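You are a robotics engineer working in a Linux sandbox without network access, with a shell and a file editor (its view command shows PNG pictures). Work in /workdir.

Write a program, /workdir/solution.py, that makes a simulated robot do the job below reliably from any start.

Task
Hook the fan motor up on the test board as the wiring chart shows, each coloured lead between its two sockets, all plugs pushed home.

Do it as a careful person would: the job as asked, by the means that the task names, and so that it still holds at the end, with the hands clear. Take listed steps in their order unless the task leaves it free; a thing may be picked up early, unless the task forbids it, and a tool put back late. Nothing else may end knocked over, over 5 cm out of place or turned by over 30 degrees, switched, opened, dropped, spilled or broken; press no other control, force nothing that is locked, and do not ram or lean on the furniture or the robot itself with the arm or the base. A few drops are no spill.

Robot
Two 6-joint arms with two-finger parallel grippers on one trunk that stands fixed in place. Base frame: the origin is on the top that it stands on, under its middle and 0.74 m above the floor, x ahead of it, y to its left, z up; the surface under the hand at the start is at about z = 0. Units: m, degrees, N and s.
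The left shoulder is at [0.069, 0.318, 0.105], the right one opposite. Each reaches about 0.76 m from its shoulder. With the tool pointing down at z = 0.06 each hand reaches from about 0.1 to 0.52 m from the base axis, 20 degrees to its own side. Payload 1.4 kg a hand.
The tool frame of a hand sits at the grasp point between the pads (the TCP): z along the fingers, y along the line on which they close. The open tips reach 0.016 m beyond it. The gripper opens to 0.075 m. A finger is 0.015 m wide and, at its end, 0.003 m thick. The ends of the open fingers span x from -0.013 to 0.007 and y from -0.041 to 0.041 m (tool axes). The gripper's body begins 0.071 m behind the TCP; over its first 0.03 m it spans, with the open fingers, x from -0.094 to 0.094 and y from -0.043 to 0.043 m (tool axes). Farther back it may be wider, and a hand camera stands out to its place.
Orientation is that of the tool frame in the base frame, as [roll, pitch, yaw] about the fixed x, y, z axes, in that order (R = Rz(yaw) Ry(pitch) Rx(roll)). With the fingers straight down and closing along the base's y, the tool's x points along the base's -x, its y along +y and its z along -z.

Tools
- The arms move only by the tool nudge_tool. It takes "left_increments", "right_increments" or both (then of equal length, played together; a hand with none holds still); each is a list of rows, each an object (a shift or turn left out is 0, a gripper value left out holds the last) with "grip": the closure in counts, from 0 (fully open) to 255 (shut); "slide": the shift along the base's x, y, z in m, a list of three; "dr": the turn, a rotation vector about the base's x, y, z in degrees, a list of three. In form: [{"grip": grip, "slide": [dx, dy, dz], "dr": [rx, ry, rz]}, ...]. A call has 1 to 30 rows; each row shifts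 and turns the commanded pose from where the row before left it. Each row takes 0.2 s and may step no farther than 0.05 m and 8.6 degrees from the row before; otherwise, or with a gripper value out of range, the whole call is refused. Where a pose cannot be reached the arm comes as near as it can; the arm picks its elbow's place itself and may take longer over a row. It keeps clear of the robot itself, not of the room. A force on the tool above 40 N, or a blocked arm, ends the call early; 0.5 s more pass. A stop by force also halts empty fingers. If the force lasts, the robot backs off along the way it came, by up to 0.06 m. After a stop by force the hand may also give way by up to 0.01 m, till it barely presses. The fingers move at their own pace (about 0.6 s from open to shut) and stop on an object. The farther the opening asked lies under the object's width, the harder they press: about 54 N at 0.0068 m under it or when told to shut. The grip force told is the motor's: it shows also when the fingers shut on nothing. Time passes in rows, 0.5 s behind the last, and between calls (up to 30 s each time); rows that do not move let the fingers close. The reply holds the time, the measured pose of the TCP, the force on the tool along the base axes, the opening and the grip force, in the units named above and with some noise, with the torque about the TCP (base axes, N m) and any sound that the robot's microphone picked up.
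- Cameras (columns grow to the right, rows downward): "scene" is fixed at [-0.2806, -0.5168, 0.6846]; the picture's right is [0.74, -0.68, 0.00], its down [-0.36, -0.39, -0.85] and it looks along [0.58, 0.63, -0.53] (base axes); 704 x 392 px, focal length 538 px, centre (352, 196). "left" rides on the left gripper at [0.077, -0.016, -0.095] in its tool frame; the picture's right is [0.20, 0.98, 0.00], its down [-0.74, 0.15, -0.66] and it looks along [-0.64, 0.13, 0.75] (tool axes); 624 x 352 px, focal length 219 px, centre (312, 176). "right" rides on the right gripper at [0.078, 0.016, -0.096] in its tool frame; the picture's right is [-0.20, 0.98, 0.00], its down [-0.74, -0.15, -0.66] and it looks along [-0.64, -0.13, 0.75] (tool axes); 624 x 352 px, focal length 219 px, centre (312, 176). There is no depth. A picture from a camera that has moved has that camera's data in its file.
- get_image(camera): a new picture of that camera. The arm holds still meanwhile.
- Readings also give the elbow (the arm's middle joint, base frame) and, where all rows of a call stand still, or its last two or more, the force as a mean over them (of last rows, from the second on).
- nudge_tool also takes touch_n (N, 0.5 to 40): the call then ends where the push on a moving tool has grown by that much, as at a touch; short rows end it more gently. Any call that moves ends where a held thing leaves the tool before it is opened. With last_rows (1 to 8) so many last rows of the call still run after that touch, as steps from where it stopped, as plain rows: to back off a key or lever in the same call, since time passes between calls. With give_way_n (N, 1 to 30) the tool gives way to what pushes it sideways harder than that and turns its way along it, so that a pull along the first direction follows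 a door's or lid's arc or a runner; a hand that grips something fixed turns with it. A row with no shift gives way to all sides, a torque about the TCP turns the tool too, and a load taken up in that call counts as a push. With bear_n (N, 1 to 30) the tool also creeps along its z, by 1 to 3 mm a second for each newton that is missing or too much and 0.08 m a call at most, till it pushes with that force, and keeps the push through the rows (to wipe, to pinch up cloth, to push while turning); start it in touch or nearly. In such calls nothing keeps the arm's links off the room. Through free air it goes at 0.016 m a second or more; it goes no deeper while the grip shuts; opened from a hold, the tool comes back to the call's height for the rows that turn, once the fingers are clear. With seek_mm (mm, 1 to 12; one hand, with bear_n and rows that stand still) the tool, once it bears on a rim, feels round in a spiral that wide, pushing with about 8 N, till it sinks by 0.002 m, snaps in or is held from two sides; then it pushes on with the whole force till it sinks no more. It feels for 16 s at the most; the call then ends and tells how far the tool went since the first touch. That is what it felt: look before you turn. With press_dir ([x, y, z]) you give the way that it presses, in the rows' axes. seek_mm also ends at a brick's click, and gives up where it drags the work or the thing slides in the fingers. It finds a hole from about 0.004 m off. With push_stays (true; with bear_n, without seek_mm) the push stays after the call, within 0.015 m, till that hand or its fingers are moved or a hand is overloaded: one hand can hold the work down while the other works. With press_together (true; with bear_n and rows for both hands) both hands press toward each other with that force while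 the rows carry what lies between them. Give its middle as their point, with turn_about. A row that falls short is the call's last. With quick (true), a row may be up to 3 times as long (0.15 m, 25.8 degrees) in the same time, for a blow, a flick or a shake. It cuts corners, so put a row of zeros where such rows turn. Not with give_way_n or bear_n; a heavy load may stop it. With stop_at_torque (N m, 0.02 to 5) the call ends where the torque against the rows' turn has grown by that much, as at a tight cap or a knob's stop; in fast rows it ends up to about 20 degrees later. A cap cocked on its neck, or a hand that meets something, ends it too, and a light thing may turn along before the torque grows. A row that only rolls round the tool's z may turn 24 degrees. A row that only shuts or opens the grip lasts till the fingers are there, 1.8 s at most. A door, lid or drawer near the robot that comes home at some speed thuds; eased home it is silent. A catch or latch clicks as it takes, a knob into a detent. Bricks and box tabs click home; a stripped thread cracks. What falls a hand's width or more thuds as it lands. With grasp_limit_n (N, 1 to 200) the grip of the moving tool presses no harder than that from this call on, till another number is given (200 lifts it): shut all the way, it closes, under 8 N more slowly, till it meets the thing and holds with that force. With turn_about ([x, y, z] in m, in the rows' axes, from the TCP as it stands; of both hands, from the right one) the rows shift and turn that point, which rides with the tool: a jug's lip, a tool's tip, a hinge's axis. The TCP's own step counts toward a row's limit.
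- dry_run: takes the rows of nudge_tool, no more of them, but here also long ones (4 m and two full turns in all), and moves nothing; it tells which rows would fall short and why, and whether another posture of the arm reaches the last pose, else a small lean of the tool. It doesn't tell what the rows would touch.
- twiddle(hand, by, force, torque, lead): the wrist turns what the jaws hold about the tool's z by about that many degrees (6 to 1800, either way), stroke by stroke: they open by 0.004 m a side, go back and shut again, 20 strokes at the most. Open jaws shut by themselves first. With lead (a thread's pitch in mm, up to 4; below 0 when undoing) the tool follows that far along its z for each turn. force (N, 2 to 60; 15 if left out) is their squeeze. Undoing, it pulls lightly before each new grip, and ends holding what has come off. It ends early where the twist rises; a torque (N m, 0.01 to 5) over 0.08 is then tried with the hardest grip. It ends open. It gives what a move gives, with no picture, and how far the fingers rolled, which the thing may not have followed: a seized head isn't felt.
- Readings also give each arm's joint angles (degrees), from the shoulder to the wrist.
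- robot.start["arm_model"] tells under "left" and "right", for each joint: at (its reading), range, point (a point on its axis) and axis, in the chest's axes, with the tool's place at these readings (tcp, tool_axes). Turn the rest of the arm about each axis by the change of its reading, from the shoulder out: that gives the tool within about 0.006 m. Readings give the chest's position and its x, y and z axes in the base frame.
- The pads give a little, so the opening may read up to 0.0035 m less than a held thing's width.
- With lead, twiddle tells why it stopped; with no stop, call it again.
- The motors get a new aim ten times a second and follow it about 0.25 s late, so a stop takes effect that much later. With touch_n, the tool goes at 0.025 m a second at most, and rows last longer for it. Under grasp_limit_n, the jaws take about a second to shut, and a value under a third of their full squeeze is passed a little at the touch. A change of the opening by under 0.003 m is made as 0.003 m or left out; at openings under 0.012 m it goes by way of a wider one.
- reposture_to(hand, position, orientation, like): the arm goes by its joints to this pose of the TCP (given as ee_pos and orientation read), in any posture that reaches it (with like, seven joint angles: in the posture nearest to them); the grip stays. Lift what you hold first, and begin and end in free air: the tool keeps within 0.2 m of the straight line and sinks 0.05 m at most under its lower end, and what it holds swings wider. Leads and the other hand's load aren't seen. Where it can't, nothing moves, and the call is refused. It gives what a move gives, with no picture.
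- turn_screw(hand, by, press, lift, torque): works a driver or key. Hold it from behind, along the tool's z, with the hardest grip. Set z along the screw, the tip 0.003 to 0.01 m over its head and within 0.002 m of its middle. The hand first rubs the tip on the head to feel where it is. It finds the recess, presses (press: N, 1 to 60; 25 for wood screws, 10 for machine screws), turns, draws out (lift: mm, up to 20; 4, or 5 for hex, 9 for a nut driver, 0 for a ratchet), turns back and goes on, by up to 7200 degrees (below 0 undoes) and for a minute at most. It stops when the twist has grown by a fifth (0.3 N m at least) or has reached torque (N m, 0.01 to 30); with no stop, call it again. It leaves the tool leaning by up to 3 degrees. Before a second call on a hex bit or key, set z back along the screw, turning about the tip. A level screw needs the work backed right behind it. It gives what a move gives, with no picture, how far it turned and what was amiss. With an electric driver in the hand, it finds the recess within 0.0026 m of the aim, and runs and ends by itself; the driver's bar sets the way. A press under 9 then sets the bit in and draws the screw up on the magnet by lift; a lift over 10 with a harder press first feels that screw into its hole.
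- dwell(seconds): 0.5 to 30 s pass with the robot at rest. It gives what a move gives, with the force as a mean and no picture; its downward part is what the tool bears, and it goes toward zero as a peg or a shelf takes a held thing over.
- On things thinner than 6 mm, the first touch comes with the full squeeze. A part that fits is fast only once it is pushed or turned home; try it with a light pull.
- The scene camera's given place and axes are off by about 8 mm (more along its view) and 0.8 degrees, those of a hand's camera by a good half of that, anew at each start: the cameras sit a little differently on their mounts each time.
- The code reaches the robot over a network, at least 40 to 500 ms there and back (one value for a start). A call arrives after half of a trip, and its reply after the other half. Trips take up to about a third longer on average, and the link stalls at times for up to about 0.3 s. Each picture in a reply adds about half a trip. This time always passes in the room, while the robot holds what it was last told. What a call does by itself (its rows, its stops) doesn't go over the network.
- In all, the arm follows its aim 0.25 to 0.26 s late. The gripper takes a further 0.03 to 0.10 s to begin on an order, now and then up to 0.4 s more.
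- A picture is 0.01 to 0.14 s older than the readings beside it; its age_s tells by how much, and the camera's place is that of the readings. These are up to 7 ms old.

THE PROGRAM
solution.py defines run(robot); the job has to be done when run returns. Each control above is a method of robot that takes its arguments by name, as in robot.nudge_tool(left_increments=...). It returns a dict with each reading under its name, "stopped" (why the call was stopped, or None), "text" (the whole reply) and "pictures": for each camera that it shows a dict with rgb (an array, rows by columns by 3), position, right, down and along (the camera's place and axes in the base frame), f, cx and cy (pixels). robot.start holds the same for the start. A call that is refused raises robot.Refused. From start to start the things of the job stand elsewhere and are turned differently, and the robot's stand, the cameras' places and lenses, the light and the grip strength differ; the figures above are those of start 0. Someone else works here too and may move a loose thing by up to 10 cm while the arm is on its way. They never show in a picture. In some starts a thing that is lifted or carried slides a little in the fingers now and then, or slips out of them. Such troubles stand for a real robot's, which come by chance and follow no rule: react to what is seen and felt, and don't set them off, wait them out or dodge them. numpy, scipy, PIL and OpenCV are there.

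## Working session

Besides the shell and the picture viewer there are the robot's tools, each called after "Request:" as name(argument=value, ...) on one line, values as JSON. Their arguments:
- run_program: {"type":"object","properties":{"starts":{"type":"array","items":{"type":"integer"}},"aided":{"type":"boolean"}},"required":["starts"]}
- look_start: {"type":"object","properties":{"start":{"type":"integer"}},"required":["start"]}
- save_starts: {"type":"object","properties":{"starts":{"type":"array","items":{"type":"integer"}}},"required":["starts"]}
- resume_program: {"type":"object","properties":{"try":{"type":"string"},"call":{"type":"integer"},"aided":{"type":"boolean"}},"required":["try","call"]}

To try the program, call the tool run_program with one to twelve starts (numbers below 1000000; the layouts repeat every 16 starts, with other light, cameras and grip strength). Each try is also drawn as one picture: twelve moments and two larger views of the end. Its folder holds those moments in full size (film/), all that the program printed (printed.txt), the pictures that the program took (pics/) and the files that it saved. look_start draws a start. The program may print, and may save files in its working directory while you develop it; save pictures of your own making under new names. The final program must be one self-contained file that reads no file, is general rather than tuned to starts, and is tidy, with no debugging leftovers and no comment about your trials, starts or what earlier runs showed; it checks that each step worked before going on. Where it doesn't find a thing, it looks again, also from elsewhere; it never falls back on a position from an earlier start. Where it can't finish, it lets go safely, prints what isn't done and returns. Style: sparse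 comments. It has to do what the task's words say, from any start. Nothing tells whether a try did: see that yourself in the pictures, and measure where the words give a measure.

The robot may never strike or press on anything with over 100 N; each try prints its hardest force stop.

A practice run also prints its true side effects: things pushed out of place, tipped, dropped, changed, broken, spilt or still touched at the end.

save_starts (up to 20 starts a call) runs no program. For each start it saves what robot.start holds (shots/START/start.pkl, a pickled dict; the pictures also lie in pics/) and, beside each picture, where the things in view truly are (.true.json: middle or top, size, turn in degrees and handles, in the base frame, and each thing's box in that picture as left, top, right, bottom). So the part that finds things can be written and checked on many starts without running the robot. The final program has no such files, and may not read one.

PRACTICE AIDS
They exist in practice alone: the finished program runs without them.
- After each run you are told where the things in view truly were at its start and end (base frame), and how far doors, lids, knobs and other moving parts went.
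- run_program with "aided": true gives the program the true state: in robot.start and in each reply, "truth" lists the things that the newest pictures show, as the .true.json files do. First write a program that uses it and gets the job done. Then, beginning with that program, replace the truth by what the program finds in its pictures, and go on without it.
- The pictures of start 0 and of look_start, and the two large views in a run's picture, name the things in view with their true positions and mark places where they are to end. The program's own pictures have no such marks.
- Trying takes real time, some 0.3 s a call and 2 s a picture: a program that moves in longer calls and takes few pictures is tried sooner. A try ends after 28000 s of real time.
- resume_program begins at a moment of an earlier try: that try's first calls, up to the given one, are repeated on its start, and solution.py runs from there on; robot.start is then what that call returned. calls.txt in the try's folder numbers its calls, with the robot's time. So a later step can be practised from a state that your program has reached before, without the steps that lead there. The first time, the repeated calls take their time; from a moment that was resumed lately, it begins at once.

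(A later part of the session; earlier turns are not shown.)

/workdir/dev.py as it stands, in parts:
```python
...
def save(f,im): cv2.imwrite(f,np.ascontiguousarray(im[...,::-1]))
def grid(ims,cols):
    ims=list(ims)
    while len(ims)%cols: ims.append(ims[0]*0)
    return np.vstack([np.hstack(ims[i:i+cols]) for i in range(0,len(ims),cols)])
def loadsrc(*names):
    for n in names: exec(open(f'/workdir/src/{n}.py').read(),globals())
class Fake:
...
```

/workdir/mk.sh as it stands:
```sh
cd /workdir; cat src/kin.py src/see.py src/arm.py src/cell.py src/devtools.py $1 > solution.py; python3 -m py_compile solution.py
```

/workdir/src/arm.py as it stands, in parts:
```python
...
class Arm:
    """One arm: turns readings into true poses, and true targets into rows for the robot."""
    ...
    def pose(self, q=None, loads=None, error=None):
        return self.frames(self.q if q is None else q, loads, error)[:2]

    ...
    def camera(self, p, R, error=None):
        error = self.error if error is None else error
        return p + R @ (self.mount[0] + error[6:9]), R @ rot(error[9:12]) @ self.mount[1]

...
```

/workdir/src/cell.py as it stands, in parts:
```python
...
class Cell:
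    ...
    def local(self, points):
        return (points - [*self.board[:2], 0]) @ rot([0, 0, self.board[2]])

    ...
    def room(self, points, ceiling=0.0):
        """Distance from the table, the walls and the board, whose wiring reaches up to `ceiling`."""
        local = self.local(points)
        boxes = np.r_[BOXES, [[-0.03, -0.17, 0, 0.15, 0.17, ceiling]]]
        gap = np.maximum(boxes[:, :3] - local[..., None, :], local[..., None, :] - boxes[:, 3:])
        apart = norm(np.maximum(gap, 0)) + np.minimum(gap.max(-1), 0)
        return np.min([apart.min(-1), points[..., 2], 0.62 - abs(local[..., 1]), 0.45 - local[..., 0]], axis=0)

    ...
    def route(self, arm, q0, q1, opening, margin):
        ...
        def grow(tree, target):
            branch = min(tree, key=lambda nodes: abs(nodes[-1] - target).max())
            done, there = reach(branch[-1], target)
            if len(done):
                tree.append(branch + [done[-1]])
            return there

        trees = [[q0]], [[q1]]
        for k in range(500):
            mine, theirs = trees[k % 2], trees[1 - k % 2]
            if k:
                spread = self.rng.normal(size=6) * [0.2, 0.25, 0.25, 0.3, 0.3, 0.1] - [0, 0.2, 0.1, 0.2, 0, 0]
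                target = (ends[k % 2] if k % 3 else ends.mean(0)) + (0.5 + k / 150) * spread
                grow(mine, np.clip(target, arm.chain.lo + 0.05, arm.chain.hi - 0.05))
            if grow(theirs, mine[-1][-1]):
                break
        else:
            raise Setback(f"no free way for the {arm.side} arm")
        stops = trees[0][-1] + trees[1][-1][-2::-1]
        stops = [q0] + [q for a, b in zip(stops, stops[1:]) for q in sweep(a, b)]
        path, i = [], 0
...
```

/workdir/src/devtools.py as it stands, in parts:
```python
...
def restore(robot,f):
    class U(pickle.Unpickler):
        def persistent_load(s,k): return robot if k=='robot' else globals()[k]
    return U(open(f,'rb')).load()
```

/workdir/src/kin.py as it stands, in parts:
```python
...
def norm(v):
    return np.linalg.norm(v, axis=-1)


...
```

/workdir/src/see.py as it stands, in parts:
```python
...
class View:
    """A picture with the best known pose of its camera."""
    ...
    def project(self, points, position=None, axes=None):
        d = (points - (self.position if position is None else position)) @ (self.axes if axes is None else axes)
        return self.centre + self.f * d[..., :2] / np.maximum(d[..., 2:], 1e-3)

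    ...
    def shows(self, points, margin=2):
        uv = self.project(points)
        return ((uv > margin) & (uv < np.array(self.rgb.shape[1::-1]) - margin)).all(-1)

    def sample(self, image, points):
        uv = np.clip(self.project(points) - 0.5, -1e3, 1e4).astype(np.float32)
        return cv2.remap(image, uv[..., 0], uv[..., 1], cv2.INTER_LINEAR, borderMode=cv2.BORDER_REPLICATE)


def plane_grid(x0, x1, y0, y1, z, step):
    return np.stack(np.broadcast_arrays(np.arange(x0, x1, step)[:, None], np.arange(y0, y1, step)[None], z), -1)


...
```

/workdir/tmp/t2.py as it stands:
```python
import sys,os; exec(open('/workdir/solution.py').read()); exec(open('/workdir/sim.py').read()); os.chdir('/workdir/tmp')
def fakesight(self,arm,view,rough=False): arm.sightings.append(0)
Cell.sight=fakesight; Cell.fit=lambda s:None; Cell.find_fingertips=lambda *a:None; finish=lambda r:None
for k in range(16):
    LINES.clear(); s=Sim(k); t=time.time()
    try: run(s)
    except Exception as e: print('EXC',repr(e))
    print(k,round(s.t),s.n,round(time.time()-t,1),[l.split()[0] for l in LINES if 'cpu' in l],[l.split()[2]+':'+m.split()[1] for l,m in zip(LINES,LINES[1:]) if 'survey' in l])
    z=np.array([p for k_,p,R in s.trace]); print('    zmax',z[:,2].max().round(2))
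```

View /workdir/tmp/a.png

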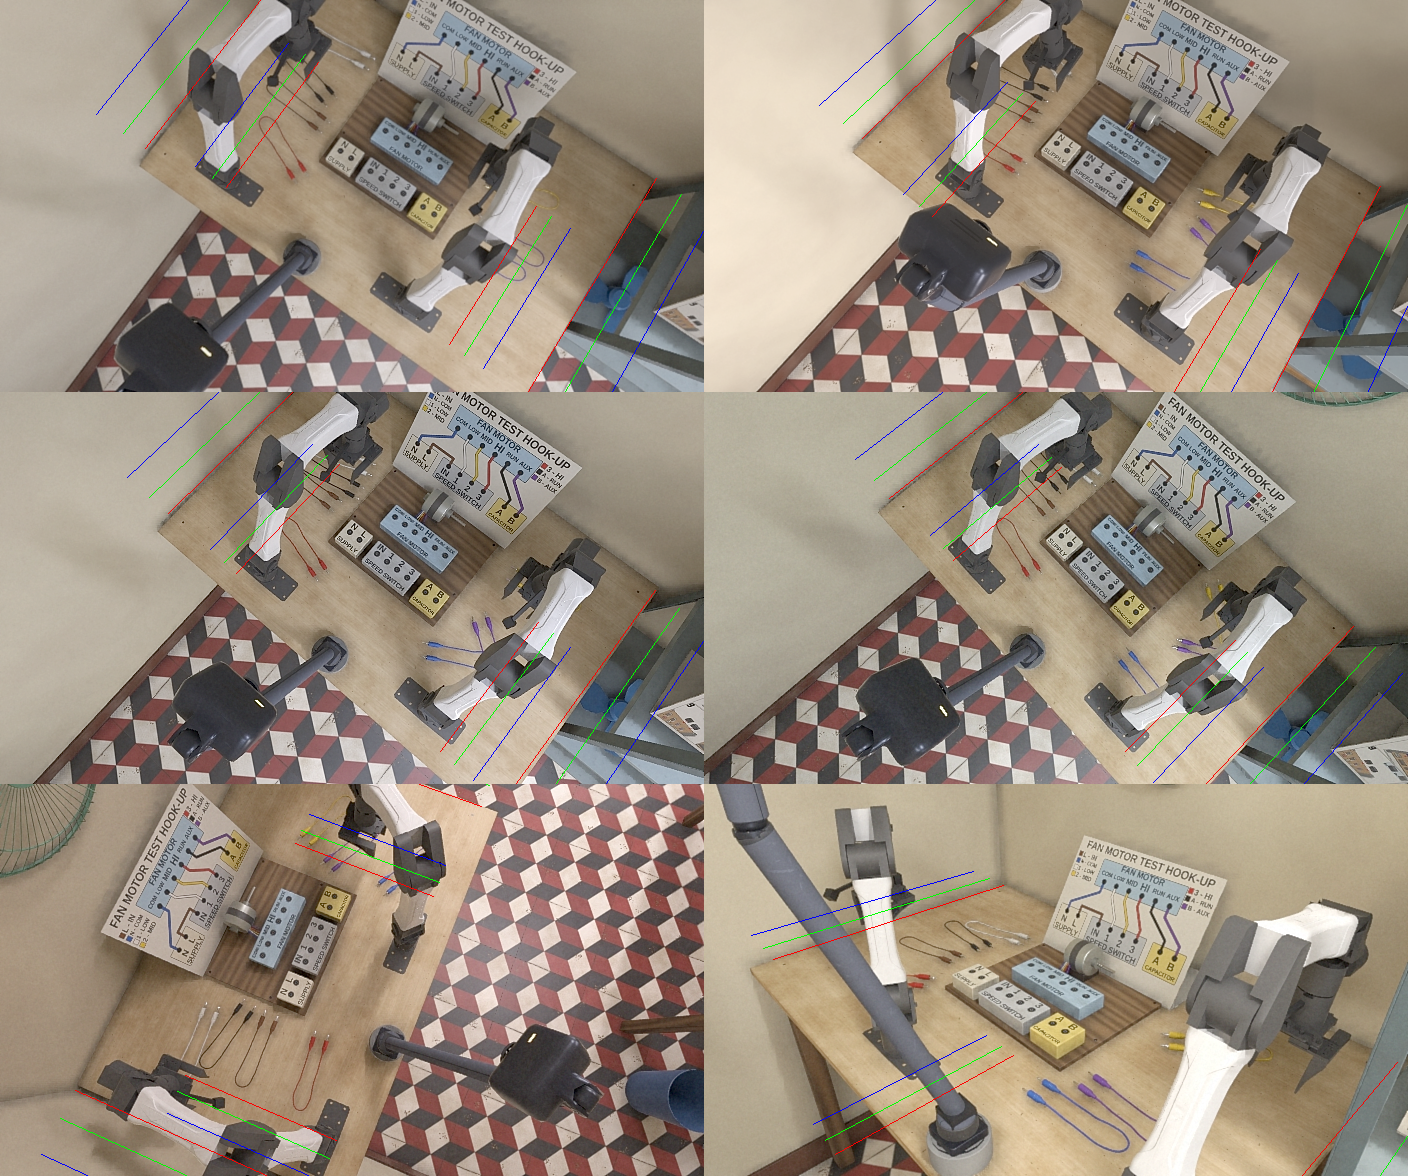

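```bash
cd /workdir && python3 - <<'E'
s=open('src/cell.py').read()
s=s.replace("0.62 - abs(local[..., 1]), 0.45","0.63 - abs(local[..., 1] + 0.01), 0.45")
s=s.replace('''        for k in range(500):
            mine''','''        for k in range(450):
            margin *= 0.99
            mine''').replace("(0.5 + k / 150) * spread","(0.5 + k / 300) * spread")
open('src/cell.py','w').write(s)
E
sh mk.sh exp/s1.py; python3 tmp/t2.py | grep -v '^[0-9]' | sort | uniq -c
```

```text
      1     zmax 0.2
      2     zmax 0.21
     13     zmax 0.22
```

Request:
run_program(starts=[1,2,4,5,6,9,10,11,12,13,14,15], aided=true)

```text
start 1: the program ran to its end; ended at 93 s after 47 calls; force stops 0; side effects: none; picture: runs/021_start1/film.png
truly, at the start (base frame, m): brown patch lead middle [0.301, 0.533, 0.003]; brown banana plug middle [0.27, 0.421, 0.007], turned -11.0 degrees; brown banana plug middle [0.307, 0.417, 0.007], turned -179.0 degrees; blue patch lead middle [0.227, -0.202, 0.003]; blue banana plug middle [0.193, -0.092, 0.007], turned -166.0 degrees; blue banana plug middle [0.23, -0.087, 0.007], turned 6.0 degrees; white patch lead middle [0.502, 0.548, 0.003]; white banana plug middle [0.477, 0.435, 0.007], turned -8.0 degrees; white banana plug middle [0.515, 0.433, 0.007], turned -175.0 degrees; yellow patch lead middle [0.469, -0.184, 0.003]; yellow banana plug middle [0.383, -0.107, 0.007], turned -140.0 degrees; yellow banana plug middle [0.413, -0.083, 0.007], turned 38.0 degrees; red patch lead middle [0.151, 0.521, 0.003]; red banana plug middle [0.187, 0.411, 0.007], turned 27.0 degrees; red banana plug middle [0.22, 0.428, 0.007], turned -151.0 degrees; black patch lead middle [0.4, 0.535, 0.003]
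truly, at the end (base frame, m): brown patch lead middle [0.301, 0.533, 0.003]; brown banana plug middle [0.27, 0.421, 0.007], turned -11.0 degrees; brown banana plug middle [0.307, 0.417, 0.007], turned -179.0 degrees; blue patch lead middle [0.227, -0.202, 0.003]; blue banana plug middle [0.193, -0.092, 0.007], turned -166.0 degrees; blue banana plug middle [0.23, -0.087, 0.007], turned 6.0 degrees; white patch lead middle [0.502, 0.548, 0.003]; white banana plug middle [0.477, 0.435, 0.007], turned -8.0 degrees; white banana plug middle [0.515, 0.433, 0.007], turned -175.0 degrees; yellow patch lead middle [0.469, -0.184, 0.003]; yellow banana plug middle [0.383, -0.107, 0.007], turned -140.0 degrees; red patch lead middle [0.151, 0.521, 0.003]; red banana plug middle [0.187, 0.411, 0.007], turned 27.0 degrees; red banana plug middle [0.22, 0.428, 0.007], turned -151.0 degrees; black patch lead middle [0.4, 0.535, 0.003]; black banana plug middle [0.358, 0.427, 0.007], turned -16.0 degrees

start 2: the program ran to its end; ended at 90 s after 48 calls; force stops 0; side effects: none; picture: runs/021_start2/film.png
truly, at the start (base frame, m): brown patch lead middle [0.363, 0.638, 0.003]; brown banana plug middle [0.324, 0.529, 0.007], turned -15.0 degrees; brown banana plug middle [0.361, 0.522, 0.007], turned 178.0 degrees; blue patch lead middle [0.148, -0.043, 0.003]; blue banana plug middle [0.166, 0.071, 0.007], turned 168.0 degrees; blue banana plug middle [0.202, 0.059, 0.007], turned -20.0 degrees; white patch lead middle [0.52, 0.595, 0.003]; white banana plug middle [0.489, 0.483, 0.007], turned -11.0 degrees; white banana plug middle [0.526, 0.479, 0.007], turned -178.0 degrees; yellow patch lead middle [0.492, -0.182, 0.003]; yellow banana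 plug middle [0.456, -0.072, 0.007], turned -171.0 degrees; yellow banana plug middle [0.494, -0.066, 0.007], turned 8.0 degrees; red patch lead middle [0.119, 0.499, 0.003]; red banana plug middle [0.157, 0.39, 0.007], turned 28.0 degrees; red banana plug middle [0.191, 0.409, 0.007], turned -150.0 degrees; black patch lead middle [0.434, 0.587, 0.003]
truly, at the end (base frame, m): brown patch lead middle [0.363, 0.638, 0.003]; brown banana plug middle [0.324, 0.529, 0.007], turned -15.0 degrees; brown banana plug middle [0.361, 0.522, 0.007], turned 178.0 degrees; blue patch lead middle [0.148, -0.043, 0.003]; blue banana plug middle [0.166, 0.071, 0.007], turned 168.0 degrees; blue banana plug middle [0.202, 0.059, 0.007], turned -20.0 degrees; white patch lead middle [0.52, 0.595, 0.003]; white banana plug middle [0.489, 0.483, 0.007], turned -11.0 degrees; white banana plug middle [0.526, 0.479, 0.007], turned -178.0 degrees; yellow patch lead middle [0.492, -0.182, 0.003]; red patch lead middle [0.119, 0.499, 0.003]; red banana plug middle [0.157, 0.39, 0.007], turned 28.0 degrees; red banana plug middle [0.191, 0.409, 0.007], turned -150.0 degrees; black patch lead middle [0.434, 0.587, 0.003]; black banana plug middle [0.41, 0.474, 0.007], turned -8.0 degrees; black banana plug middle [0.448, 0.472, 0.007], turned -175.0 degrees

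start 4: the program ran to its end; ended at 94 s after 47 calls; force stops 0; side effects: none; picture: runs/021_start4/film.png
truly, at the start (base frame, m): brown patch lead middle [0.347, 0.301, 0.003]; brown banana plug middle [0.32, 0.189, 0.007], turned -9.0 degrees; brown banana plug middle [0.358, 0.186, 0.007], turned -177.0 degrees; blue patch lead middle [0.29, -0.457, 0.003]; white patch lead middle [0.558, 0.3, 0.003]; white banana plug middle [0.55, 0.184, 0.007], turned 1.0 degrees; white banana plug middle [0.588, 0.188, 0.007], turned -167.0 degrees; yellow patch lead middle [0.509, -0.432, 0.003]; yellow banana plug middle [0.458, -0.328, 0.007], turned -163.0 degrees; yellow banana plug middle [0.495, -0.317, 0.007], turned 15.0 degrees; red patch lead middle [0.229, 0.257, 0.003]; red banana plug middle [0.168, 0.159, 0.007], turned -23.0 degrees; red banana plug middle [0.203, 0.145, 0.007], turned 158.0 degrees; black patch lead middle [0.447, 0.326, 0.003]; black banana plug middle [0.398, 0.221, 0.007], turned -20.0 degrees; black banana plug middle [0.435, 0.211, 0.007], turned 172.0 degrees
truly, at the end (base frame, m): brown patch lead middle [0.347, 0.301, 0.003]; brown banana plug middle [0.32, 0.189, 0.007], turned -9.0 degrees; brown banana plug middle [0.358, 0.186, 0.007], turned -177.0 degrees; blue patch lead middle [0.29, -0.457, 0.003]; blue banana plug middle [0.253, -0.348, 0.007], turned -167.0 degrees; blue banana plug middle [0.291, -0.341, 0.007], turned 7.0 degrees; white patch lead middle [0.558, 0.3, 0.003]; white banana plug middle [0.55, 0.184, 0.007], turned 1.0 degrees; white banana plug middle [0.588, 0.188, 0.007], turned -167.0 degrees; yellow patch lead middle [0.509, -0.432, 0.003]; yellow banana plug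 middle [0.458, -0.328, 0.007], turned -163.0 degrees; yellow banana plug middle [0.495, -0.317, 0.007], turned 15.0 degrees; red patch lead middle [0.229, 0.257, 0.003]; red banana plug middle [0.168, 0.159, 0.007], turned -23.0 degrees; red banana plug middle [0.203, 0.145, 0.007], turned 158.0 degrees; black patch lead middle [0.447, 0.326, 0.003]

start 5: the program ran to its end; ended at 71 s after 44 calls; force stops 0; side effects: none; picture: runs/021_start5/film.png
truly, at the start (base frame, m): brown patch lead middle [0.279, 0.615, 0.003]; brown banana plug middle [0.273, 0.499, 0.007], turned 2.0 degrees; brown banana plug middle [0.311, 0.503, 0.007], turned -166.0 degrees; blue patch lead middle [0.096, -0.079, 0.003]; blue banana plug middle [0.094, 0.037, 0.007], turned 178.0 degrees; blue banana plug middle [0.131, 0.031, 0.007], turned -10.0 degrees; white patch lead middle [0.432, 0.589, 0.003]; white banana plug middle [0.415, 0.475, 0.007], turned -4.0 degrees; white banana plug middle [0.453, 0.476, 0.007], turned -171.0 degrees; yellow patch lead middle [0.358, -0.135, 0.005]; yellow banana plug middle [0.359, -0.021, 0.006], turned 174.0 degrees; yellow banana plug middle [0.395, -0.025, 0.006], turned 171.0 degrees; red patch lead middle [0.168, 0.59, 0.003]; red banana plug middle [0.184, 0.475, 0.007], turned 17.0 degrees; red banana plug middle [0.22, 0.487, 0.007], turned -162.0 degrees; black patch lead middle [0.363, 0.595, 0.003]
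truly, at the end (base frame, m): brown patch lead middle [0.279, 0.615, 0.003]; brown banana plug middle [0.273, 0.499, 0.007], turned 2.0 degrees; brown banana plug middle [0.311, 0.503, 0.007], turned -166.0 degrees; blue patch lead middle [0.096, -0.079, 0.003]; blue banana plug middle [0.094, 0.037, 0.007], turned 178.0 degrees; blue banana plug middle [0.131, 0.031, 0.007], turned -10.0 degrees; white patch lead middle [0.432, 0.589, 0.003]; yellow patch lead middle [0.358, -0.135, 0.005]; yellow banana plug middle [0.359, -0.021, 0.006], turned 174.0 degrees; yellow banana plug middle [0.395, -0.025, 0.006], turned 171.0 degrees; red banana plug middle [0.184, 0.475, 0.007], turned 17.0 degrees; red banana plug middle [0.22, 0.487, 0.007], turned -162.0 degrees; black patch lead middle [0.363, 0.595, 0.003]; black banana plug middle [0.344, 0.481, 0.007], turned -3.0 degrees; purple patch lead middle [0.304, -0.162, 0.003]; purple banana plug middle [0.279, -0.047, 0.007], turned -176.0 degrees

start 6: the program ran to its end; ended at 95 s after 48 calls; force stops 0; side effects: none; picture: runs/021_start6/film.png
truly, at the start (base frame, m): brown patch lead middle [0.33, 0.188, 0.003]; brown banana plug middle [0.313, 0.074, 0.007], turned -4.0 degrees; brown banana plug middle [0.351, 0.074, 0.007], turned -172.0 degrees; blue patch lead middle [0.12, -0.532, 0.003]; blue banana plug middle [0.158, -0.423, 0.007], turned 158.0 degrees; blue banana plug middle [0.191, -0.441, 0.007], turned -30.0 degrees; white patch lead middle [0.492, 0.231, 0.003]; white banana plug middle [0.477, 0.116, 0.007], turned -3.0 degrees; white banana plug middle [0.515, 0.117, 0.007], turned -170.0 degrees; yellow patch lead middle [0.413, -0.59, 0.003]; yellow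 banana plug middle [0.434, -0.476, 0.007], turned 160.0 degrees; yellow banana plug middle [0.47, -0.489, 0.007], turned -21.0 degrees; red patch lead middle [0.165, 0.184, 0.003]; red banana plug middle [0.157, 0.069, 0.007], turned 5.0 degrees; red banana plug middle [0.195, 0.073, 0.007], turned -174.0 degrees; black patch lead middle [0.431, 0.182, 0.003]
truly, at the end (base frame, m): brown patch lead middle [0.33, 0.188, 0.003]; brown banana plug middle [0.313, 0.074, 0.007], turned -4.0 degrees; brown banana plug middle [0.351, 0.074, 0.007], turned -172.0 degrees; blue patch lead middle [0.12, -0.532, 0.003]; blue banana plug middle [0.158, -0.423, 0.007], turned 158.0 degrees; blue banana plug middle [0.191, -0.441, 0.007], turned -30.0 degrees; white patch lead middle [0.492, 0.231, 0.003]; white banana plug middle [0.477, 0.116, 0.007], turned -3.0 degrees; white banana plug middle [0.515, 0.117, 0.007], turned -170.0 degrees; yellow patch lead middle [0.413, -0.59, 0.003]; yellow banana plug middle [0.434, -0.476, 0.007], turned 160.0 degrees; yellow banana plug middle [0.47, -0.489, 0.007], turned -21.0 degrees; red patch lead middle [0.165, 0.184, 0.003]; red banana plug middle [0.157, 0.069, 0.007], turned 5.0 degrees; red banana plug middle [0.195, 0.073, 0.007], turned -174.0 degrees; black patch lead middle [0.431, 0.182, 0.003]

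start 9: the program ran to its end; ended at 99 s after 50 calls; force stops 0; side effects: none; picture: runs/021_start9/film.png
truly, at the start (base frame, m): brown patch lead middle [0.307, 0.609, 0.003]; brown banana plug middle [0.267, 0.501, 0.007], turned 173.0 degrees; brown banana plug middle [0.304, 0.493, 0.007], turned 173.0 degrees; blue patch lead middle [0.06, -0.09, 0.003]; blue banana plug middle [0.104, 0.016, 0.007], turned 154.0 degrees; blue banana plug middle [0.137, -0.004, 0.007], turned -34.0 degrees; white patch lead middle [0.432, 0.612, 0.003]; white banana plug middle [0.433, 0.497, 0.007], turned 5.0 degrees; white banana plug middle [0.47, 0.503, 0.007], turned -162.0 degrees; yellow patch lead middle [0.446, -0.178, 0.003]; yellow banana plug middle [0.421, -0.065, 0.007], turned -176.0 degrees; yellow banana plug middle [0.459, -0.063, 0.007], turned 2.0 degrees; red patch lead middle [0.186, 0.62, 0.003]; red banana plug middle [0.153, 0.509, 0.007], turned -8.0 degrees; red banana plug middle [0.19, 0.505, 0.007], turned 173.0 degrees; black patch lead middle [0.369, 0.616, 0.003]
truly, at the end (base frame, m): brown patch lead middle [0.307, 0.609, 0.003]; brown banana plug middle [0.267, 0.501, 0.007], turned 173.0 degrees; brown banana plug middle [0.304, 0.493, 0.007], turned 173.0 degrees; blue patch lead middle [0.06, -0.09, 0.003]; blue banana plug middle [0.104, 0.016, 0.007], turned 154.0 degrees; blue banana plug middle [0.137, -0.004, 0.007], turned -34.0 degrees; white patch lead middle [0.432, 0.612, 0.003]; white banana plug middle [0.433, 0.497, 0.007], turned 5.0 degrees; white banana plug middle [0.47, 0.503, 0.007], turned -162.0 degrees; yellow patch lead middle [0.446, -0.178, 0.003]; yellow banana plug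 middle [0.421, -0.065, 0.007], turned -176.0 degrees; yellow banana plug middle [0.459, -0.063, 0.007], turned 2.0 degrees; red patch lead middle [0.186, 0.62, 0.003]; red banana plug middle [0.19, 0.505, 0.007], turned 173.0 degrees; black patch lead middle [0.369, 0.616, 0.003]; black banana plug middle [0.358, 0.501, 0.007], turned 2.0 degrees

start 10: the program ran to its end; ended at 94 s after 48 calls; force stops 0; side effects: none; picture: runs/021_start10/film.png
truly, at the start (base frame, m): brown patch lead middle [0.33, 0.421, 0.003]; brown banana plug middle [0.322, 0.305, 0.007], turned 1.0 degrees; brown banana plug middle [0.36, 0.309, 0.007], turned -167.0 degrees; blue patch lead middle [0.19, -0.288, 0.003]; blue banana plug middle [0.156, -0.177, 0.007], turned -166.0 degrees; blue banana plug middle [0.193, -0.172, 0.007], turned 6.0 degrees; white patch lead middle [0.55, 0.424, 0.003]; white banana plug middle [0.49, 0.325, 0.007], turned -26.0 degrees; white banana plug middle [0.526, 0.311, 0.007], turned 166.0 degrees; yellow patch lead middle [0.463, -0.335, 0.003]; yellow banana plug middle [0.409, -0.232, 0.007], turned -161.0 degrees; yellow banana plug middle [0.445, -0.22, 0.007], turned 17.0 degrees; red patch lead middle [0.182, 0.359, 0.003]; red banana plug middle [0.172, 0.244, 0.007], turned 4.0 degrees; red banana plug middle [0.21, 0.247, 0.007], turned -174.0 degrees; black patch lead middle [0.403, 0.439, 0.003]
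truly, at the end (base frame, m): brown patch lead middle [0.33, 0.421, 0.003]; brown banana plug middle [0.322, 0.305, 0.007], turned 1.0 degrees; brown banana plug middle [0.36, 0.309, 0.007], turned -167.0 degrees; blue patch lead middle [0.19, -0.288, 0.003]; blue banana plug middle [0.156, -0.177, 0.007], turned -166.0 degrees; blue banana plug middle [0.193, -0.172, 0.007], turned 6.0 degrees; white patch lead middle [0.55, 0.424, 0.003]; white banana plug middle [0.49, 0.325, 0.007], turned -26.0 degrees; white banana plug middle [0.526, 0.311, 0.007], turned 166.0 degrees; yellow patch lead middle [0.463, -0.335, 0.003]; yellow banana plug middle [0.409, -0.232, 0.007], turned -161.0 degrees; yellow banana plug middle [0.445, -0.22, 0.007], turned 17.0 degrees; red patch lead middle [0.182, 0.359, 0.003]; red banana plug middle [0.172, 0.244, 0.007], turned 4.0 degrees; red banana plug middle [0.21, 0.247, 0.007], turned -174.0 degrees; black patch lead middle [0.403, 0.439, 0.003]

start 11: the program ran to its end; ended at 121 s after 49 calls; force stops 0; side effects: none; picture: runs/021_start11/film.png
truly, at the start (base frame, m): brown patch lead middle [0.346, 0.41, 0.003]; brown banana plug middle [0.327, 0.296, 0.007], turned -7.0 degrees; brown banana plug middle [0.365, 0.296, 0.007], turned 3.0 degrees; blue patch lead middle [0.243, -0.305, 0.003]; blue banana plug middle [0.17, -0.215, 0.007], turned -148.0 degrees; blue banana plug middle [0.203, -0.197, 0.007], turned 28.0 degrees; white patch lead middle [0.466, 0.396, 0.003]; white banana plug middle [0.481, 0.282, 0.007], turned 12.0 degrees; white banana plug middle [0.517, 0.293, 0.007], turned -155.0 degrees; yellow patch lead middle [0.538, -0.378, 0.003]; yellow banana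 plug middle [0.493, -0.272, 0.007], turned -166.0 degrees; yellow banana plug middle [0.53, -0.263, 0.007], turned 12.0 degrees; red patch lead middle [0.193, 0.296, 0.003]; red banana plug middle [0.144, 0.192, 0.007], turned -16.0 degrees; red banana plug middle [0.18, 0.181, 0.007], turned 165.0 degrees; black patch lead middle [0.4, 0.381, 0.003]
truly, at the end (base frame, m): brown patch lead middle [0.346, 0.41, 0.003]; brown banana plug middle [0.365, 0.296, 0.007], turned 3.0 degrees; blue patch lead middle [0.243, -0.305, 0.003]; blue banana plug middle [0.17, -0.215, 0.007], turned -148.0 degrees; blue banana plug middle [0.203, -0.197, 0.007], turned 28.0 degrees; white patch lead middle [0.466, 0.396, 0.003]; white banana plug middle [0.481, 0.282, 0.007], turned 12.0 degrees; white banana plug middle [0.517, 0.293, 0.007], turned -155.0 degrees; yellow patch lead middle [0.538, -0.378, 0.003]; yellow banana plug middle [0.493, -0.272, 0.007], turned -166.0 degrees; yellow banana plug middle [0.53, -0.263, 0.007], turned 12.0 degrees; red patch lead middle [0.193, 0.296, 0.003]; red banana plug middle [0.144, 0.192, 0.007], turned -16.0 degrees; red banana plug middle [0.18, 0.181, 0.007], turned 165.0 degrees; black patch lead middle [0.4, 0.381, 0.003]; black banana plug middle [0.401, 0.264, 0.007], turned -21.0 degrees

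start 12: the program ran to its end; ended at 115 s after 49 calls; force stops 0; side effects: none; picture: runs/021_start12/film.png
truly, at the start (base frame, m): brown patch lead middle [0.351, 0.612, 0.003]; brown banana plug middle [0.322, 0.497, 0.007], turned -12.0 degrees; brown banana plug middle [0.361, 0.5, 0.007], turned -2.0 degrees; blue patch lead middle [0.19, -0.089, 0.003]; blue banana plug middle [0.129, 0.01, 0.007], turned -151.0 degrees; blue banana plug middle [0.165, 0.024, 0.007], turned 20.0 degrees; white patch lead middle [0.508, 0.629, 0.003]; white banana plug middle [0.469, 0.52, 0.007], turned -15.0 degrees; white banana plug middle [0.506, 0.513, 0.007], turned 178.0 degrees; yellow patch lead middle [0.498, -0.143, 0.003]; yellow banana plug middle [0.484, -0.028, 0.007], turned 178.0 degrees; yellow banana plug middle [0.522, -0.029, 0.007], turned -3.0 degrees; red patch lead middle [0.133, 0.583, 0.003]; red banana plug middle [0.172, 0.475, 0.007], turned 29.0 degrees; red banana plug middle [0.205, 0.493, 0.007], turned -150.0 degrees; black patch lead middle [0.416, 0.595, 0.003]
truly, at the end (base frame, m): brown patch lead middle [0.351, 0.612, 0.003]; brown banana plug middle [0.322, 0.497, 0.007], turned -12.0 degrees; brown banana plug middle [0.361, 0.5, 0.007], turned -2.0 degrees; blue patch lead middle [0.19, -0.089, 0.003]; blue banana plug middle [0.129, 0.01, 0.007], turned -151.0 degrees; blue banana plug middle [0.165, 0.024, 0.007], turned 20.0 degrees; white patch lead middle [0.508, 0.629, 0.003]; white banana plug middle [0.469, 0.52, 0.007], turned -15.0 degrees; white banana plug middle [0.506, 0.513, 0.007], turned 178.0 degrees; yellow patch lead middle [0.498, -0.143, 0.003]; yellow banana plug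 middle [0.484, -0.028, 0.007], turned 178.0 degrees; yellow banana plug middle [0.522, -0.029, 0.007], turned -3.0 degrees; red patch lead middle [0.133, 0.583, 0.003]; red banana plug middle [0.172, 0.475, 0.007], turned 29.0 degrees; red banana plug middle [0.205, 0.493, 0.007], turned -150.0 degrees; black patch lead middle [0.416, 0.595, 0.003]

start 13: the program ran to its end; ended at 88 s after 45 calls; force stops 0; side effects: none; picture: runs/021_start13/film.png
truly, at the start (base frame, m): brown patch lead middle [0.347, 0.639, 0.003]; brown banana plug middle [0.321, 0.526, 0.007], turned -8.0 degrees; brown banana plug middle [0.359, 0.524, 0.007], turned -176.0 degrees; blue patch lead middle [0.145, -0.094, 0.003]; blue banana plug middle [0.197, 0.009, 0.007], turned 150.0 degrees; blue banana plug middle [0.228, -0.014, 0.007], turned -38.0 degrees; white patch lead middle [0.508, 0.622, 0.003]; white banana plug middle [0.501, 0.506, 0.007], turned 1.0 degrees; white banana plug middle [0.539, 0.51, 0.007], turned -166.0 degrees; yellow patch lead middle [0.395, -0.177, 0.003]; yellow banana plug middle [0.41, -0.066, 0.007], turned 159.0 degrees; yellow banana plug middle [0.448, -0.07, 0.007], turned -20.0 degrees; red patch lead middle [0.171, 0.535, 0.003]; red banana plug middle [0.166, 0.42, 0.007], turned 6.0 degrees; red banana plug middle [0.204, 0.424, 0.007], turned -172.0 degrees; black patch lead middle [0.434, 0.601, 0.003]
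truly, at the end (base frame, m): brown patch lead middle [0.347, 0.639, 0.003]; brown banana plug middle [0.321, 0.526, 0.007], turned -8.0 degrees; brown banana plug middle [0.359, 0.524, 0.007], turned -176.0 degrees; blue patch lead middle [0.145, -0.094, 0.003]; blue banana plug middle [0.197, 0.009, 0.007], turned 150.0 degrees; blue banana plug middle [0.228, -0.014, 0.007], turned -38.0 degrees; white patch lead middle [0.508, 0.622, 0.003]; white banana plug middle [0.501, 0.506, 0.007], turned 1.0 degrees; white banana plug middle [0.539, 0.51, 0.007], turned -166.0 degrees; yellow patch lead middle [0.395, -0.177, 0.003]; yellow banana plug middle [0.41, -0.066, 0.007], turned 159.0 degrees; yellow banana plug middle [0.448, -0.07, 0.007], turned -20.0 degrees; red patch lead middle [0.171, 0.535, 0.003]; red banana plug middle [0.166, 0.42, 0.007], turned 6.0 degrees; red banana plug middle [0.204, 0.424, 0.007], turned -172.0 degrees; black patch lead middle [0.434, 0.601, 0.003]

start 14: the program ran to its end; ended at 105 s after 47 calls; force stops 0; side effects: none; picture: runs/021_start14/film.png
truly, at the start (base frame, m): brown patch lead middle [0.317, 0.341, 0.003]; brown banana plug middle [0.317, 0.225, 0.007], turned 4.0 degrees; brown banana plug middle [0.354, 0.231, 0.007], turned -163.0 degrees; blue patch lead middle [0.217, -0.473, 0.003]; blue banana plug middle [0.201, -0.359, 0.007], turned -175.0 degrees; blue banana plug middle [0.239, -0.36, 0.007], turned -3.0 degrees; white patch lead middle [0.52, 0.313, 0.003]; white banana plug middle [0.511, 0.197, 0.007], turned 0.0 degrees; white banana plug middle [0.549, 0.2, 0.007], turned -168.0 degrees; yellow patch lead middle [0.494, -0.455, 0.003]; yellow banana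 plug middle [0.483, -0.34, 0.007], turned 176.0 degrees; yellow banana plug middle [0.521, -0.343, 0.007], turned -5.0 degrees; red patch lead middle [0.204, 0.326, 0.003]; red banana plug middle [0.236, 0.214, 0.007], turned 25.0 degrees; red banana plug middle [0.27, 0.231, 0.007], turned -154.0 degrees; black patch lead middle [0.387, 0.331, 0.003]
truly, at the end (base frame, m): brown patch lead middle [0.317, 0.341, 0.003]; brown banana plug middle [0.317, 0.225, 0.007], turned 4.0 degrees; brown banana plug middle [0.354, 0.231, 0.007], turned -163.0 degrees; blue patch lead middle [0.217, -0.473, 0.003]; blue banana plug middle [0.201, -0.359, 0.007], turned -175.0 degrees; blue banana plug middle [0.239, -0.36, 0.007], turned -3.0 degrees; white patch lead middle [0.52, 0.313, 0.003]; white banana plug middle [0.511, 0.197, 0.007], turned 0.0 degrees; white banana plug middle [0.549, 0.2, 0.007], turned -168.0 degrees; yellow patch lead middle [0.494, -0.455, 0.003]; yellow banana plug middle [0.483, -0.34, 0.007], turned 176.0 degrees; yellow banana plug middle [0.521, -0.343, 0.007], turned -5.0 degrees; red patch lead middle [0.204, 0.326, 0.003]; red banana plug middle [0.236, 0.214, 0.007], turned 25.0 degrees; red banana plug middle [0.27, 0.231, 0.007], turned -154.0 degrees; black patch lead middle [0.387, 0.331, 0.003]

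start 15: the program ran to its end; ended at 102 s after 48 calls; force stops 0; side effects: none; picture: runs/021_start15/film.png
truly, at the start (base frame, m): brown patch lead middle [0.343, 0.603, 0.003]; brown banana plug middle [0.316, 0.49, 0.007], turned -9.0 degrees; brown banana plug middle [0.354, 0.488, 0.007], turned -176.0 degrees; blue patch lead middle [0.117, -0.063, 0.003]; blue banana plug middle [0.138, 0.051, 0.007], turned 166.0 degrees; blue banana plug middle [0.174, 0.038, 0.007], turned -22.0 degrees; white patch lead middle [0.523, 0.602, 0.003]; white banana plug middle [0.47, 0.5, 0.007], turned -23.0 degrees; white banana plug middle [0.506, 0.488, 0.007], turned 170.0 degrees; yellow patch lead middle [0.414, -0.195, 0.003]; yellow banana plug middle [0.419, -0.08, 0.007], turned 169.0 degrees; yellow banana plug middle [0.457, -0.088, 0.007], turned -13.0 degrees; red patch lead middle [0.189, 0.588, 0.003]; red banana plug middle [0.232, 0.48, 0.007], turned 30.0 degrees; red banana plug middle [0.264, 0.5, 0.007], turned -148.0 degrees; black patch lead middle [0.413, 0.595, 0.003]
truly, at the end (base frame, m): brown patch lead middle [0.343, 0.603, 0.003]; brown banana plug middle [0.316, 0.49, 0.007], turned -9.0 degrees; brown banana plug middle [0.354, 0.488, 0.007], turned -176.0 degrees; blue patch lead middle [0.117, -0.063, 0.003]; blue banana plug middle [0.138, 0.051, 0.007], turned 166.0 degrees; blue banana plug middle [0.174, 0.038, 0.007], turned -22.0 degrees; white patch lead middle [0.523, 0.602, 0.003]; white banana plug middle [0.47, 0.5, 0.007], turned -23.0 degrees; white banana plug middle [0.506, 0.488, 0.007], turned 170.0 degrees; yellow patch lead middle [0.414, -0.195, 0.003]; yellow banana plug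 middle [0.419, -0.08, 0.007], turned 169.0 degrees; yellow banana plug middle [0.457, -0.088, 0.007], turned -13.0 degrees; red patch lead middle [0.189, 0.588, 0.003]; red banana plug middle [0.264, 0.5, 0.007], turned -148.0 degrees; black patch lead middle [0.413, 0.595, 0.003]; black banana plug middle [0.394, 0.481, 0.007], turned -3.0 degrees
```

```bash
cd /workdir
cat > tmp/data.py <<'E'
exec(open('/workdir/dev.py').read()); loadsrc('see','arm','cell','devtools')
def dataset(run,ck='c2'):
    log=pickle.load(open(f'{run}/log.pkl','rb')); V=pickle.load(open(f'{run}/views.pkl','rb'))
    cell=restore(Fake(log),f'{run}/{ck}.pkl'); vs=[]
    for k,d in V.items():
        arm=cell.arms[d['side']=='right']; tool=arm.pose(d['q'],d['loads'])
        v=View(log[k][2]['pictures'][d['side']],*arm.camera(*tool)); v.tool=tool; v.call=k; v.arm=arm; v.opening=d['opening']; v.q=d['q']; vs.append(v)
    return cell,vs
E
python3 - <<'E'
exec(open('/workdir/tmp/data.py').read())
crops=[]
for r in sorted(glob.glob('/workdir/runs/021_*')):
    cell,vs=dataset(r); s=int(r.split('start')[1])
    print(s,[(len(a.sightings),round(a.misfit,2),a.tip_pixels is not None,np.round(a.error[19:]*1e3).astype(int).tolist()) for a in cell.arms],np.round(cell.board,3))
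    T=[t for t in vs[0].arm.robot.log[0][2]['truth'] if 'plug' in t['name']]
    if s in (1,4,10,14):
      for t in T[::2]:
        c=np.array(t['centre']); good=[v for v in vs if v.shows(c,40) and v.project(c)[1]<140]
        if not good: continue
        v=max(good,key=lambda v:(v.position[2]/norm(v.position-c))**2/norm(v.position-c))
        im=v.sample(v.rgb,plane_grid(c[0]-0.035,c[0]+0.035,c[1]-0.06,c[1]+0.06,0.0065,0.0004)[:175,:300]); crops.append(im[::-1,::-1])
save('/workdir/tmp/a.png',grid(crops,5))
E
```

```text
1 [(8, 0.12, True, [-3, -1, -3, 2, -14]), (8, 0.1, True, [3, 1, -4, -3, -13])] [ 0.239  0.176 -0.003]
10 [(8, 0.21, True, [-5, 4, 1, 3, -12]), (8, 0.14, True, [5, -4, -1, -8, -16])] [ 0.306  0.023 -0.01 ]
11 [(8, 0.14, True, [5, -1, -6, 10, -10]), (8, 0.07, True, [-4, 1, 0, 0, -13])] [0.29  0.03  0.014]
12 [(8, 0.17, True, [-9, 1, -3, 1, -11]), (6, 0.16, True, [9, -1, -6, -10, -12])] [ 0.307  0.22  -0.025]
13 [(8, 0.14, True, [5, 1, -5, 0, -25]), (8, 0.16, True, [-5, -2, -6, -10, -22])] [0.284 0.227 0.008]
14 [(8, 0.1, True, [-2, 2, -2, 3, -17]), (8, 0.1, True, [3, -1, -2, -4, -6])] [ 0.291 -0.072  0.   ]
15 [(8, 0.11, True, [-1, -1, -3, 5, -19]), (8, 0.16, True, [-1, 1, -4, -7, -15])] [0.303 0.223 0.001]
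2 [(8, 0.14, True, [4, 3, -3, 0, -15]), (8, 0.19, True, [-3, -3, 0, -10, -17])] [0.29  0.231 0.011]
4 [(8, 0.07, True, [-4, 0, -2, 7, -11]), (8, 0.18, True, [4, 0, -1, 5, -8])] [ 0.289 -0.08  -0.02 ]
5 [(8, 0.14, True, [-2, -2, -1, 2, -20]), (8, 0.14, True, [2, 2, 0, -3, -24])] [ 0.248  0.224 -0.006]
6 [(7, 0.12, True, [-5, 0, -2, 5, -7]), (8, 0.14, True, [7, -2, -2, 1, -24])] [ 0.289 -0.174 -0.004]
9 [(8, 0.14, True, [-2, 2, 0, 0, -16]), (8, 0.19, True, [0, -3, -1, 0, -14])] [ 0.248  0.223 -0.005]
```

View /workdir/tmp/a.png

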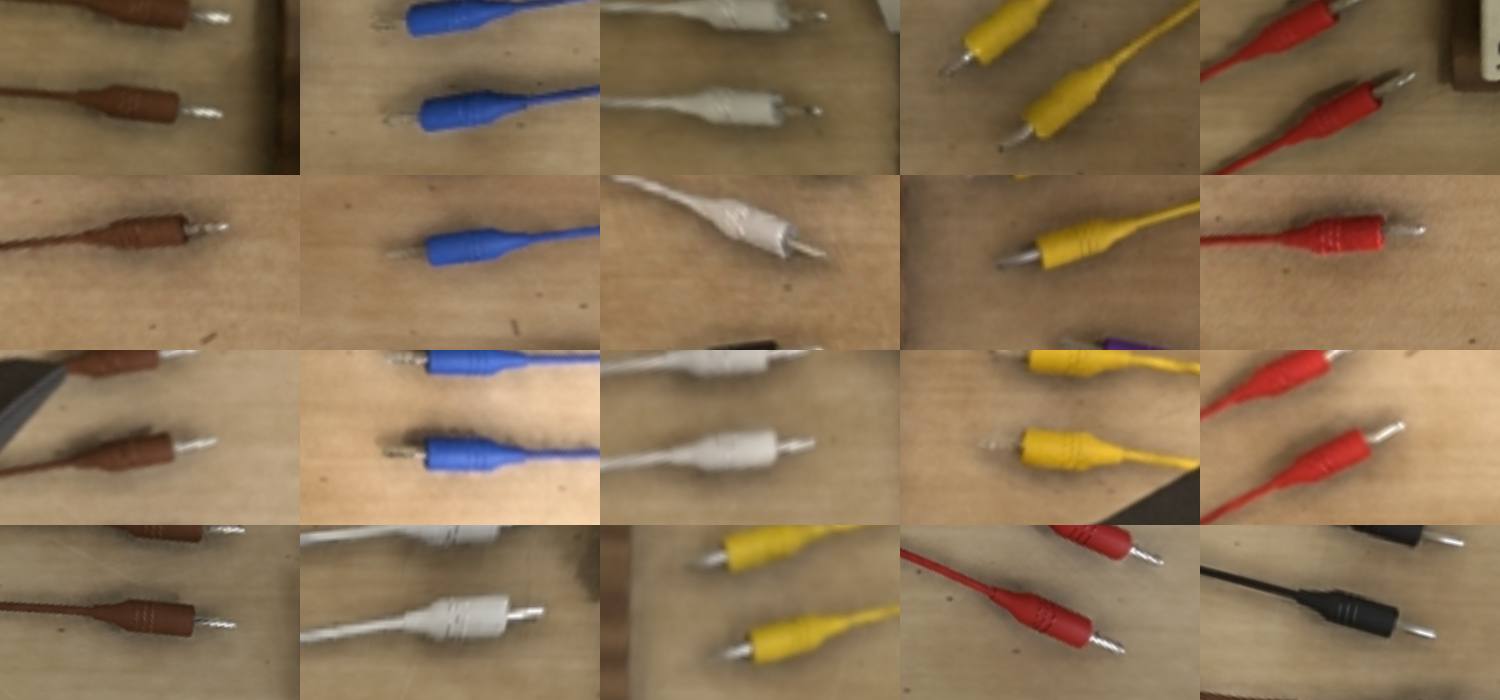

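```bash
cd /workdir && cat > tmp/p1.py <<'E'
exec(open('/workdir/tmp/data.py').read())
def gripper_mask(view,arm,opening):
    mask=np.zeros(view.rgb.shape[:2],np.uint8); cam=arm.camera(np.zeros(3),np.eye(3)); w=opening/2
    finger=np.array([[0.007,w-0.001,0.016],[-0.007,w-0.001,0.016],[0.007,w+0.004,0.016],[-0.007,w+0.004,0.016],[0.008,w-0.001,-0.066],[0.008,w+0.036,-0.066],[0.008,w+0.03,-0.048],[-0.094,w-0.001,-0.06],[-0.094,w+0.036,-0.066]])
    body=np.array([[x,y,z] for x in(-0.094,0.012) for y in(-0.055,0.055) for z in(-0.062,-0.09)])
    for part in (finger,finger*[1,-1,1],body):
        cv2.fillConvexPoly(mask,cv2.convexHull(view.project(part,*cam).astype(np.int32)),1)
    return mask
if __name__=='__main__':
    cell,vs=dataset('/workdir/runs/021_start4'); ims=[]
    for v in (vs[2],vs[-2]):
        m=gripper_mask(v,v.arm,0.075); im=(255*(v.rgb/255)**.7).astype(np.uint8).copy(); im[cv2.Canny(m*255,10,20)>0]=(255,0,0); ims.append(im)
    log=pickle.load(open('/workdir/runs/012_start8/log.pkl','rb')); L=[(k,l) for k,l in enumerate(log) if l[0]=='get_image' and l[1]['camera']=='left']
    a=Arm(Fake([(0,0,pickle.load(open('/workdir/shots/8/start.pkl','rb')))]),'left'); a.error[6:12]=np.array([2.9,-7.1,-5,1.2,-.2,8.6])/1000
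    for k,l in (L[0],L[-1]):
        v=View(l[2]['pictures']['left']); m=gripper_mask(v,a,0.012); im=(255*(v.rgb/255)**.7).astype(np.uint8).copy(); im[cv2.Canny(m*255,10,20)>0]=(255,0,0); ims.append(im)
    save('/workdir/tmp/a.png',cv2.resize(grid(ims,2),None,fx=1.4,fy=1.4,interpolation=cv2.INTER_CUBIC))
E
python3 tmp/p1.py
```

```text
(no output)
```

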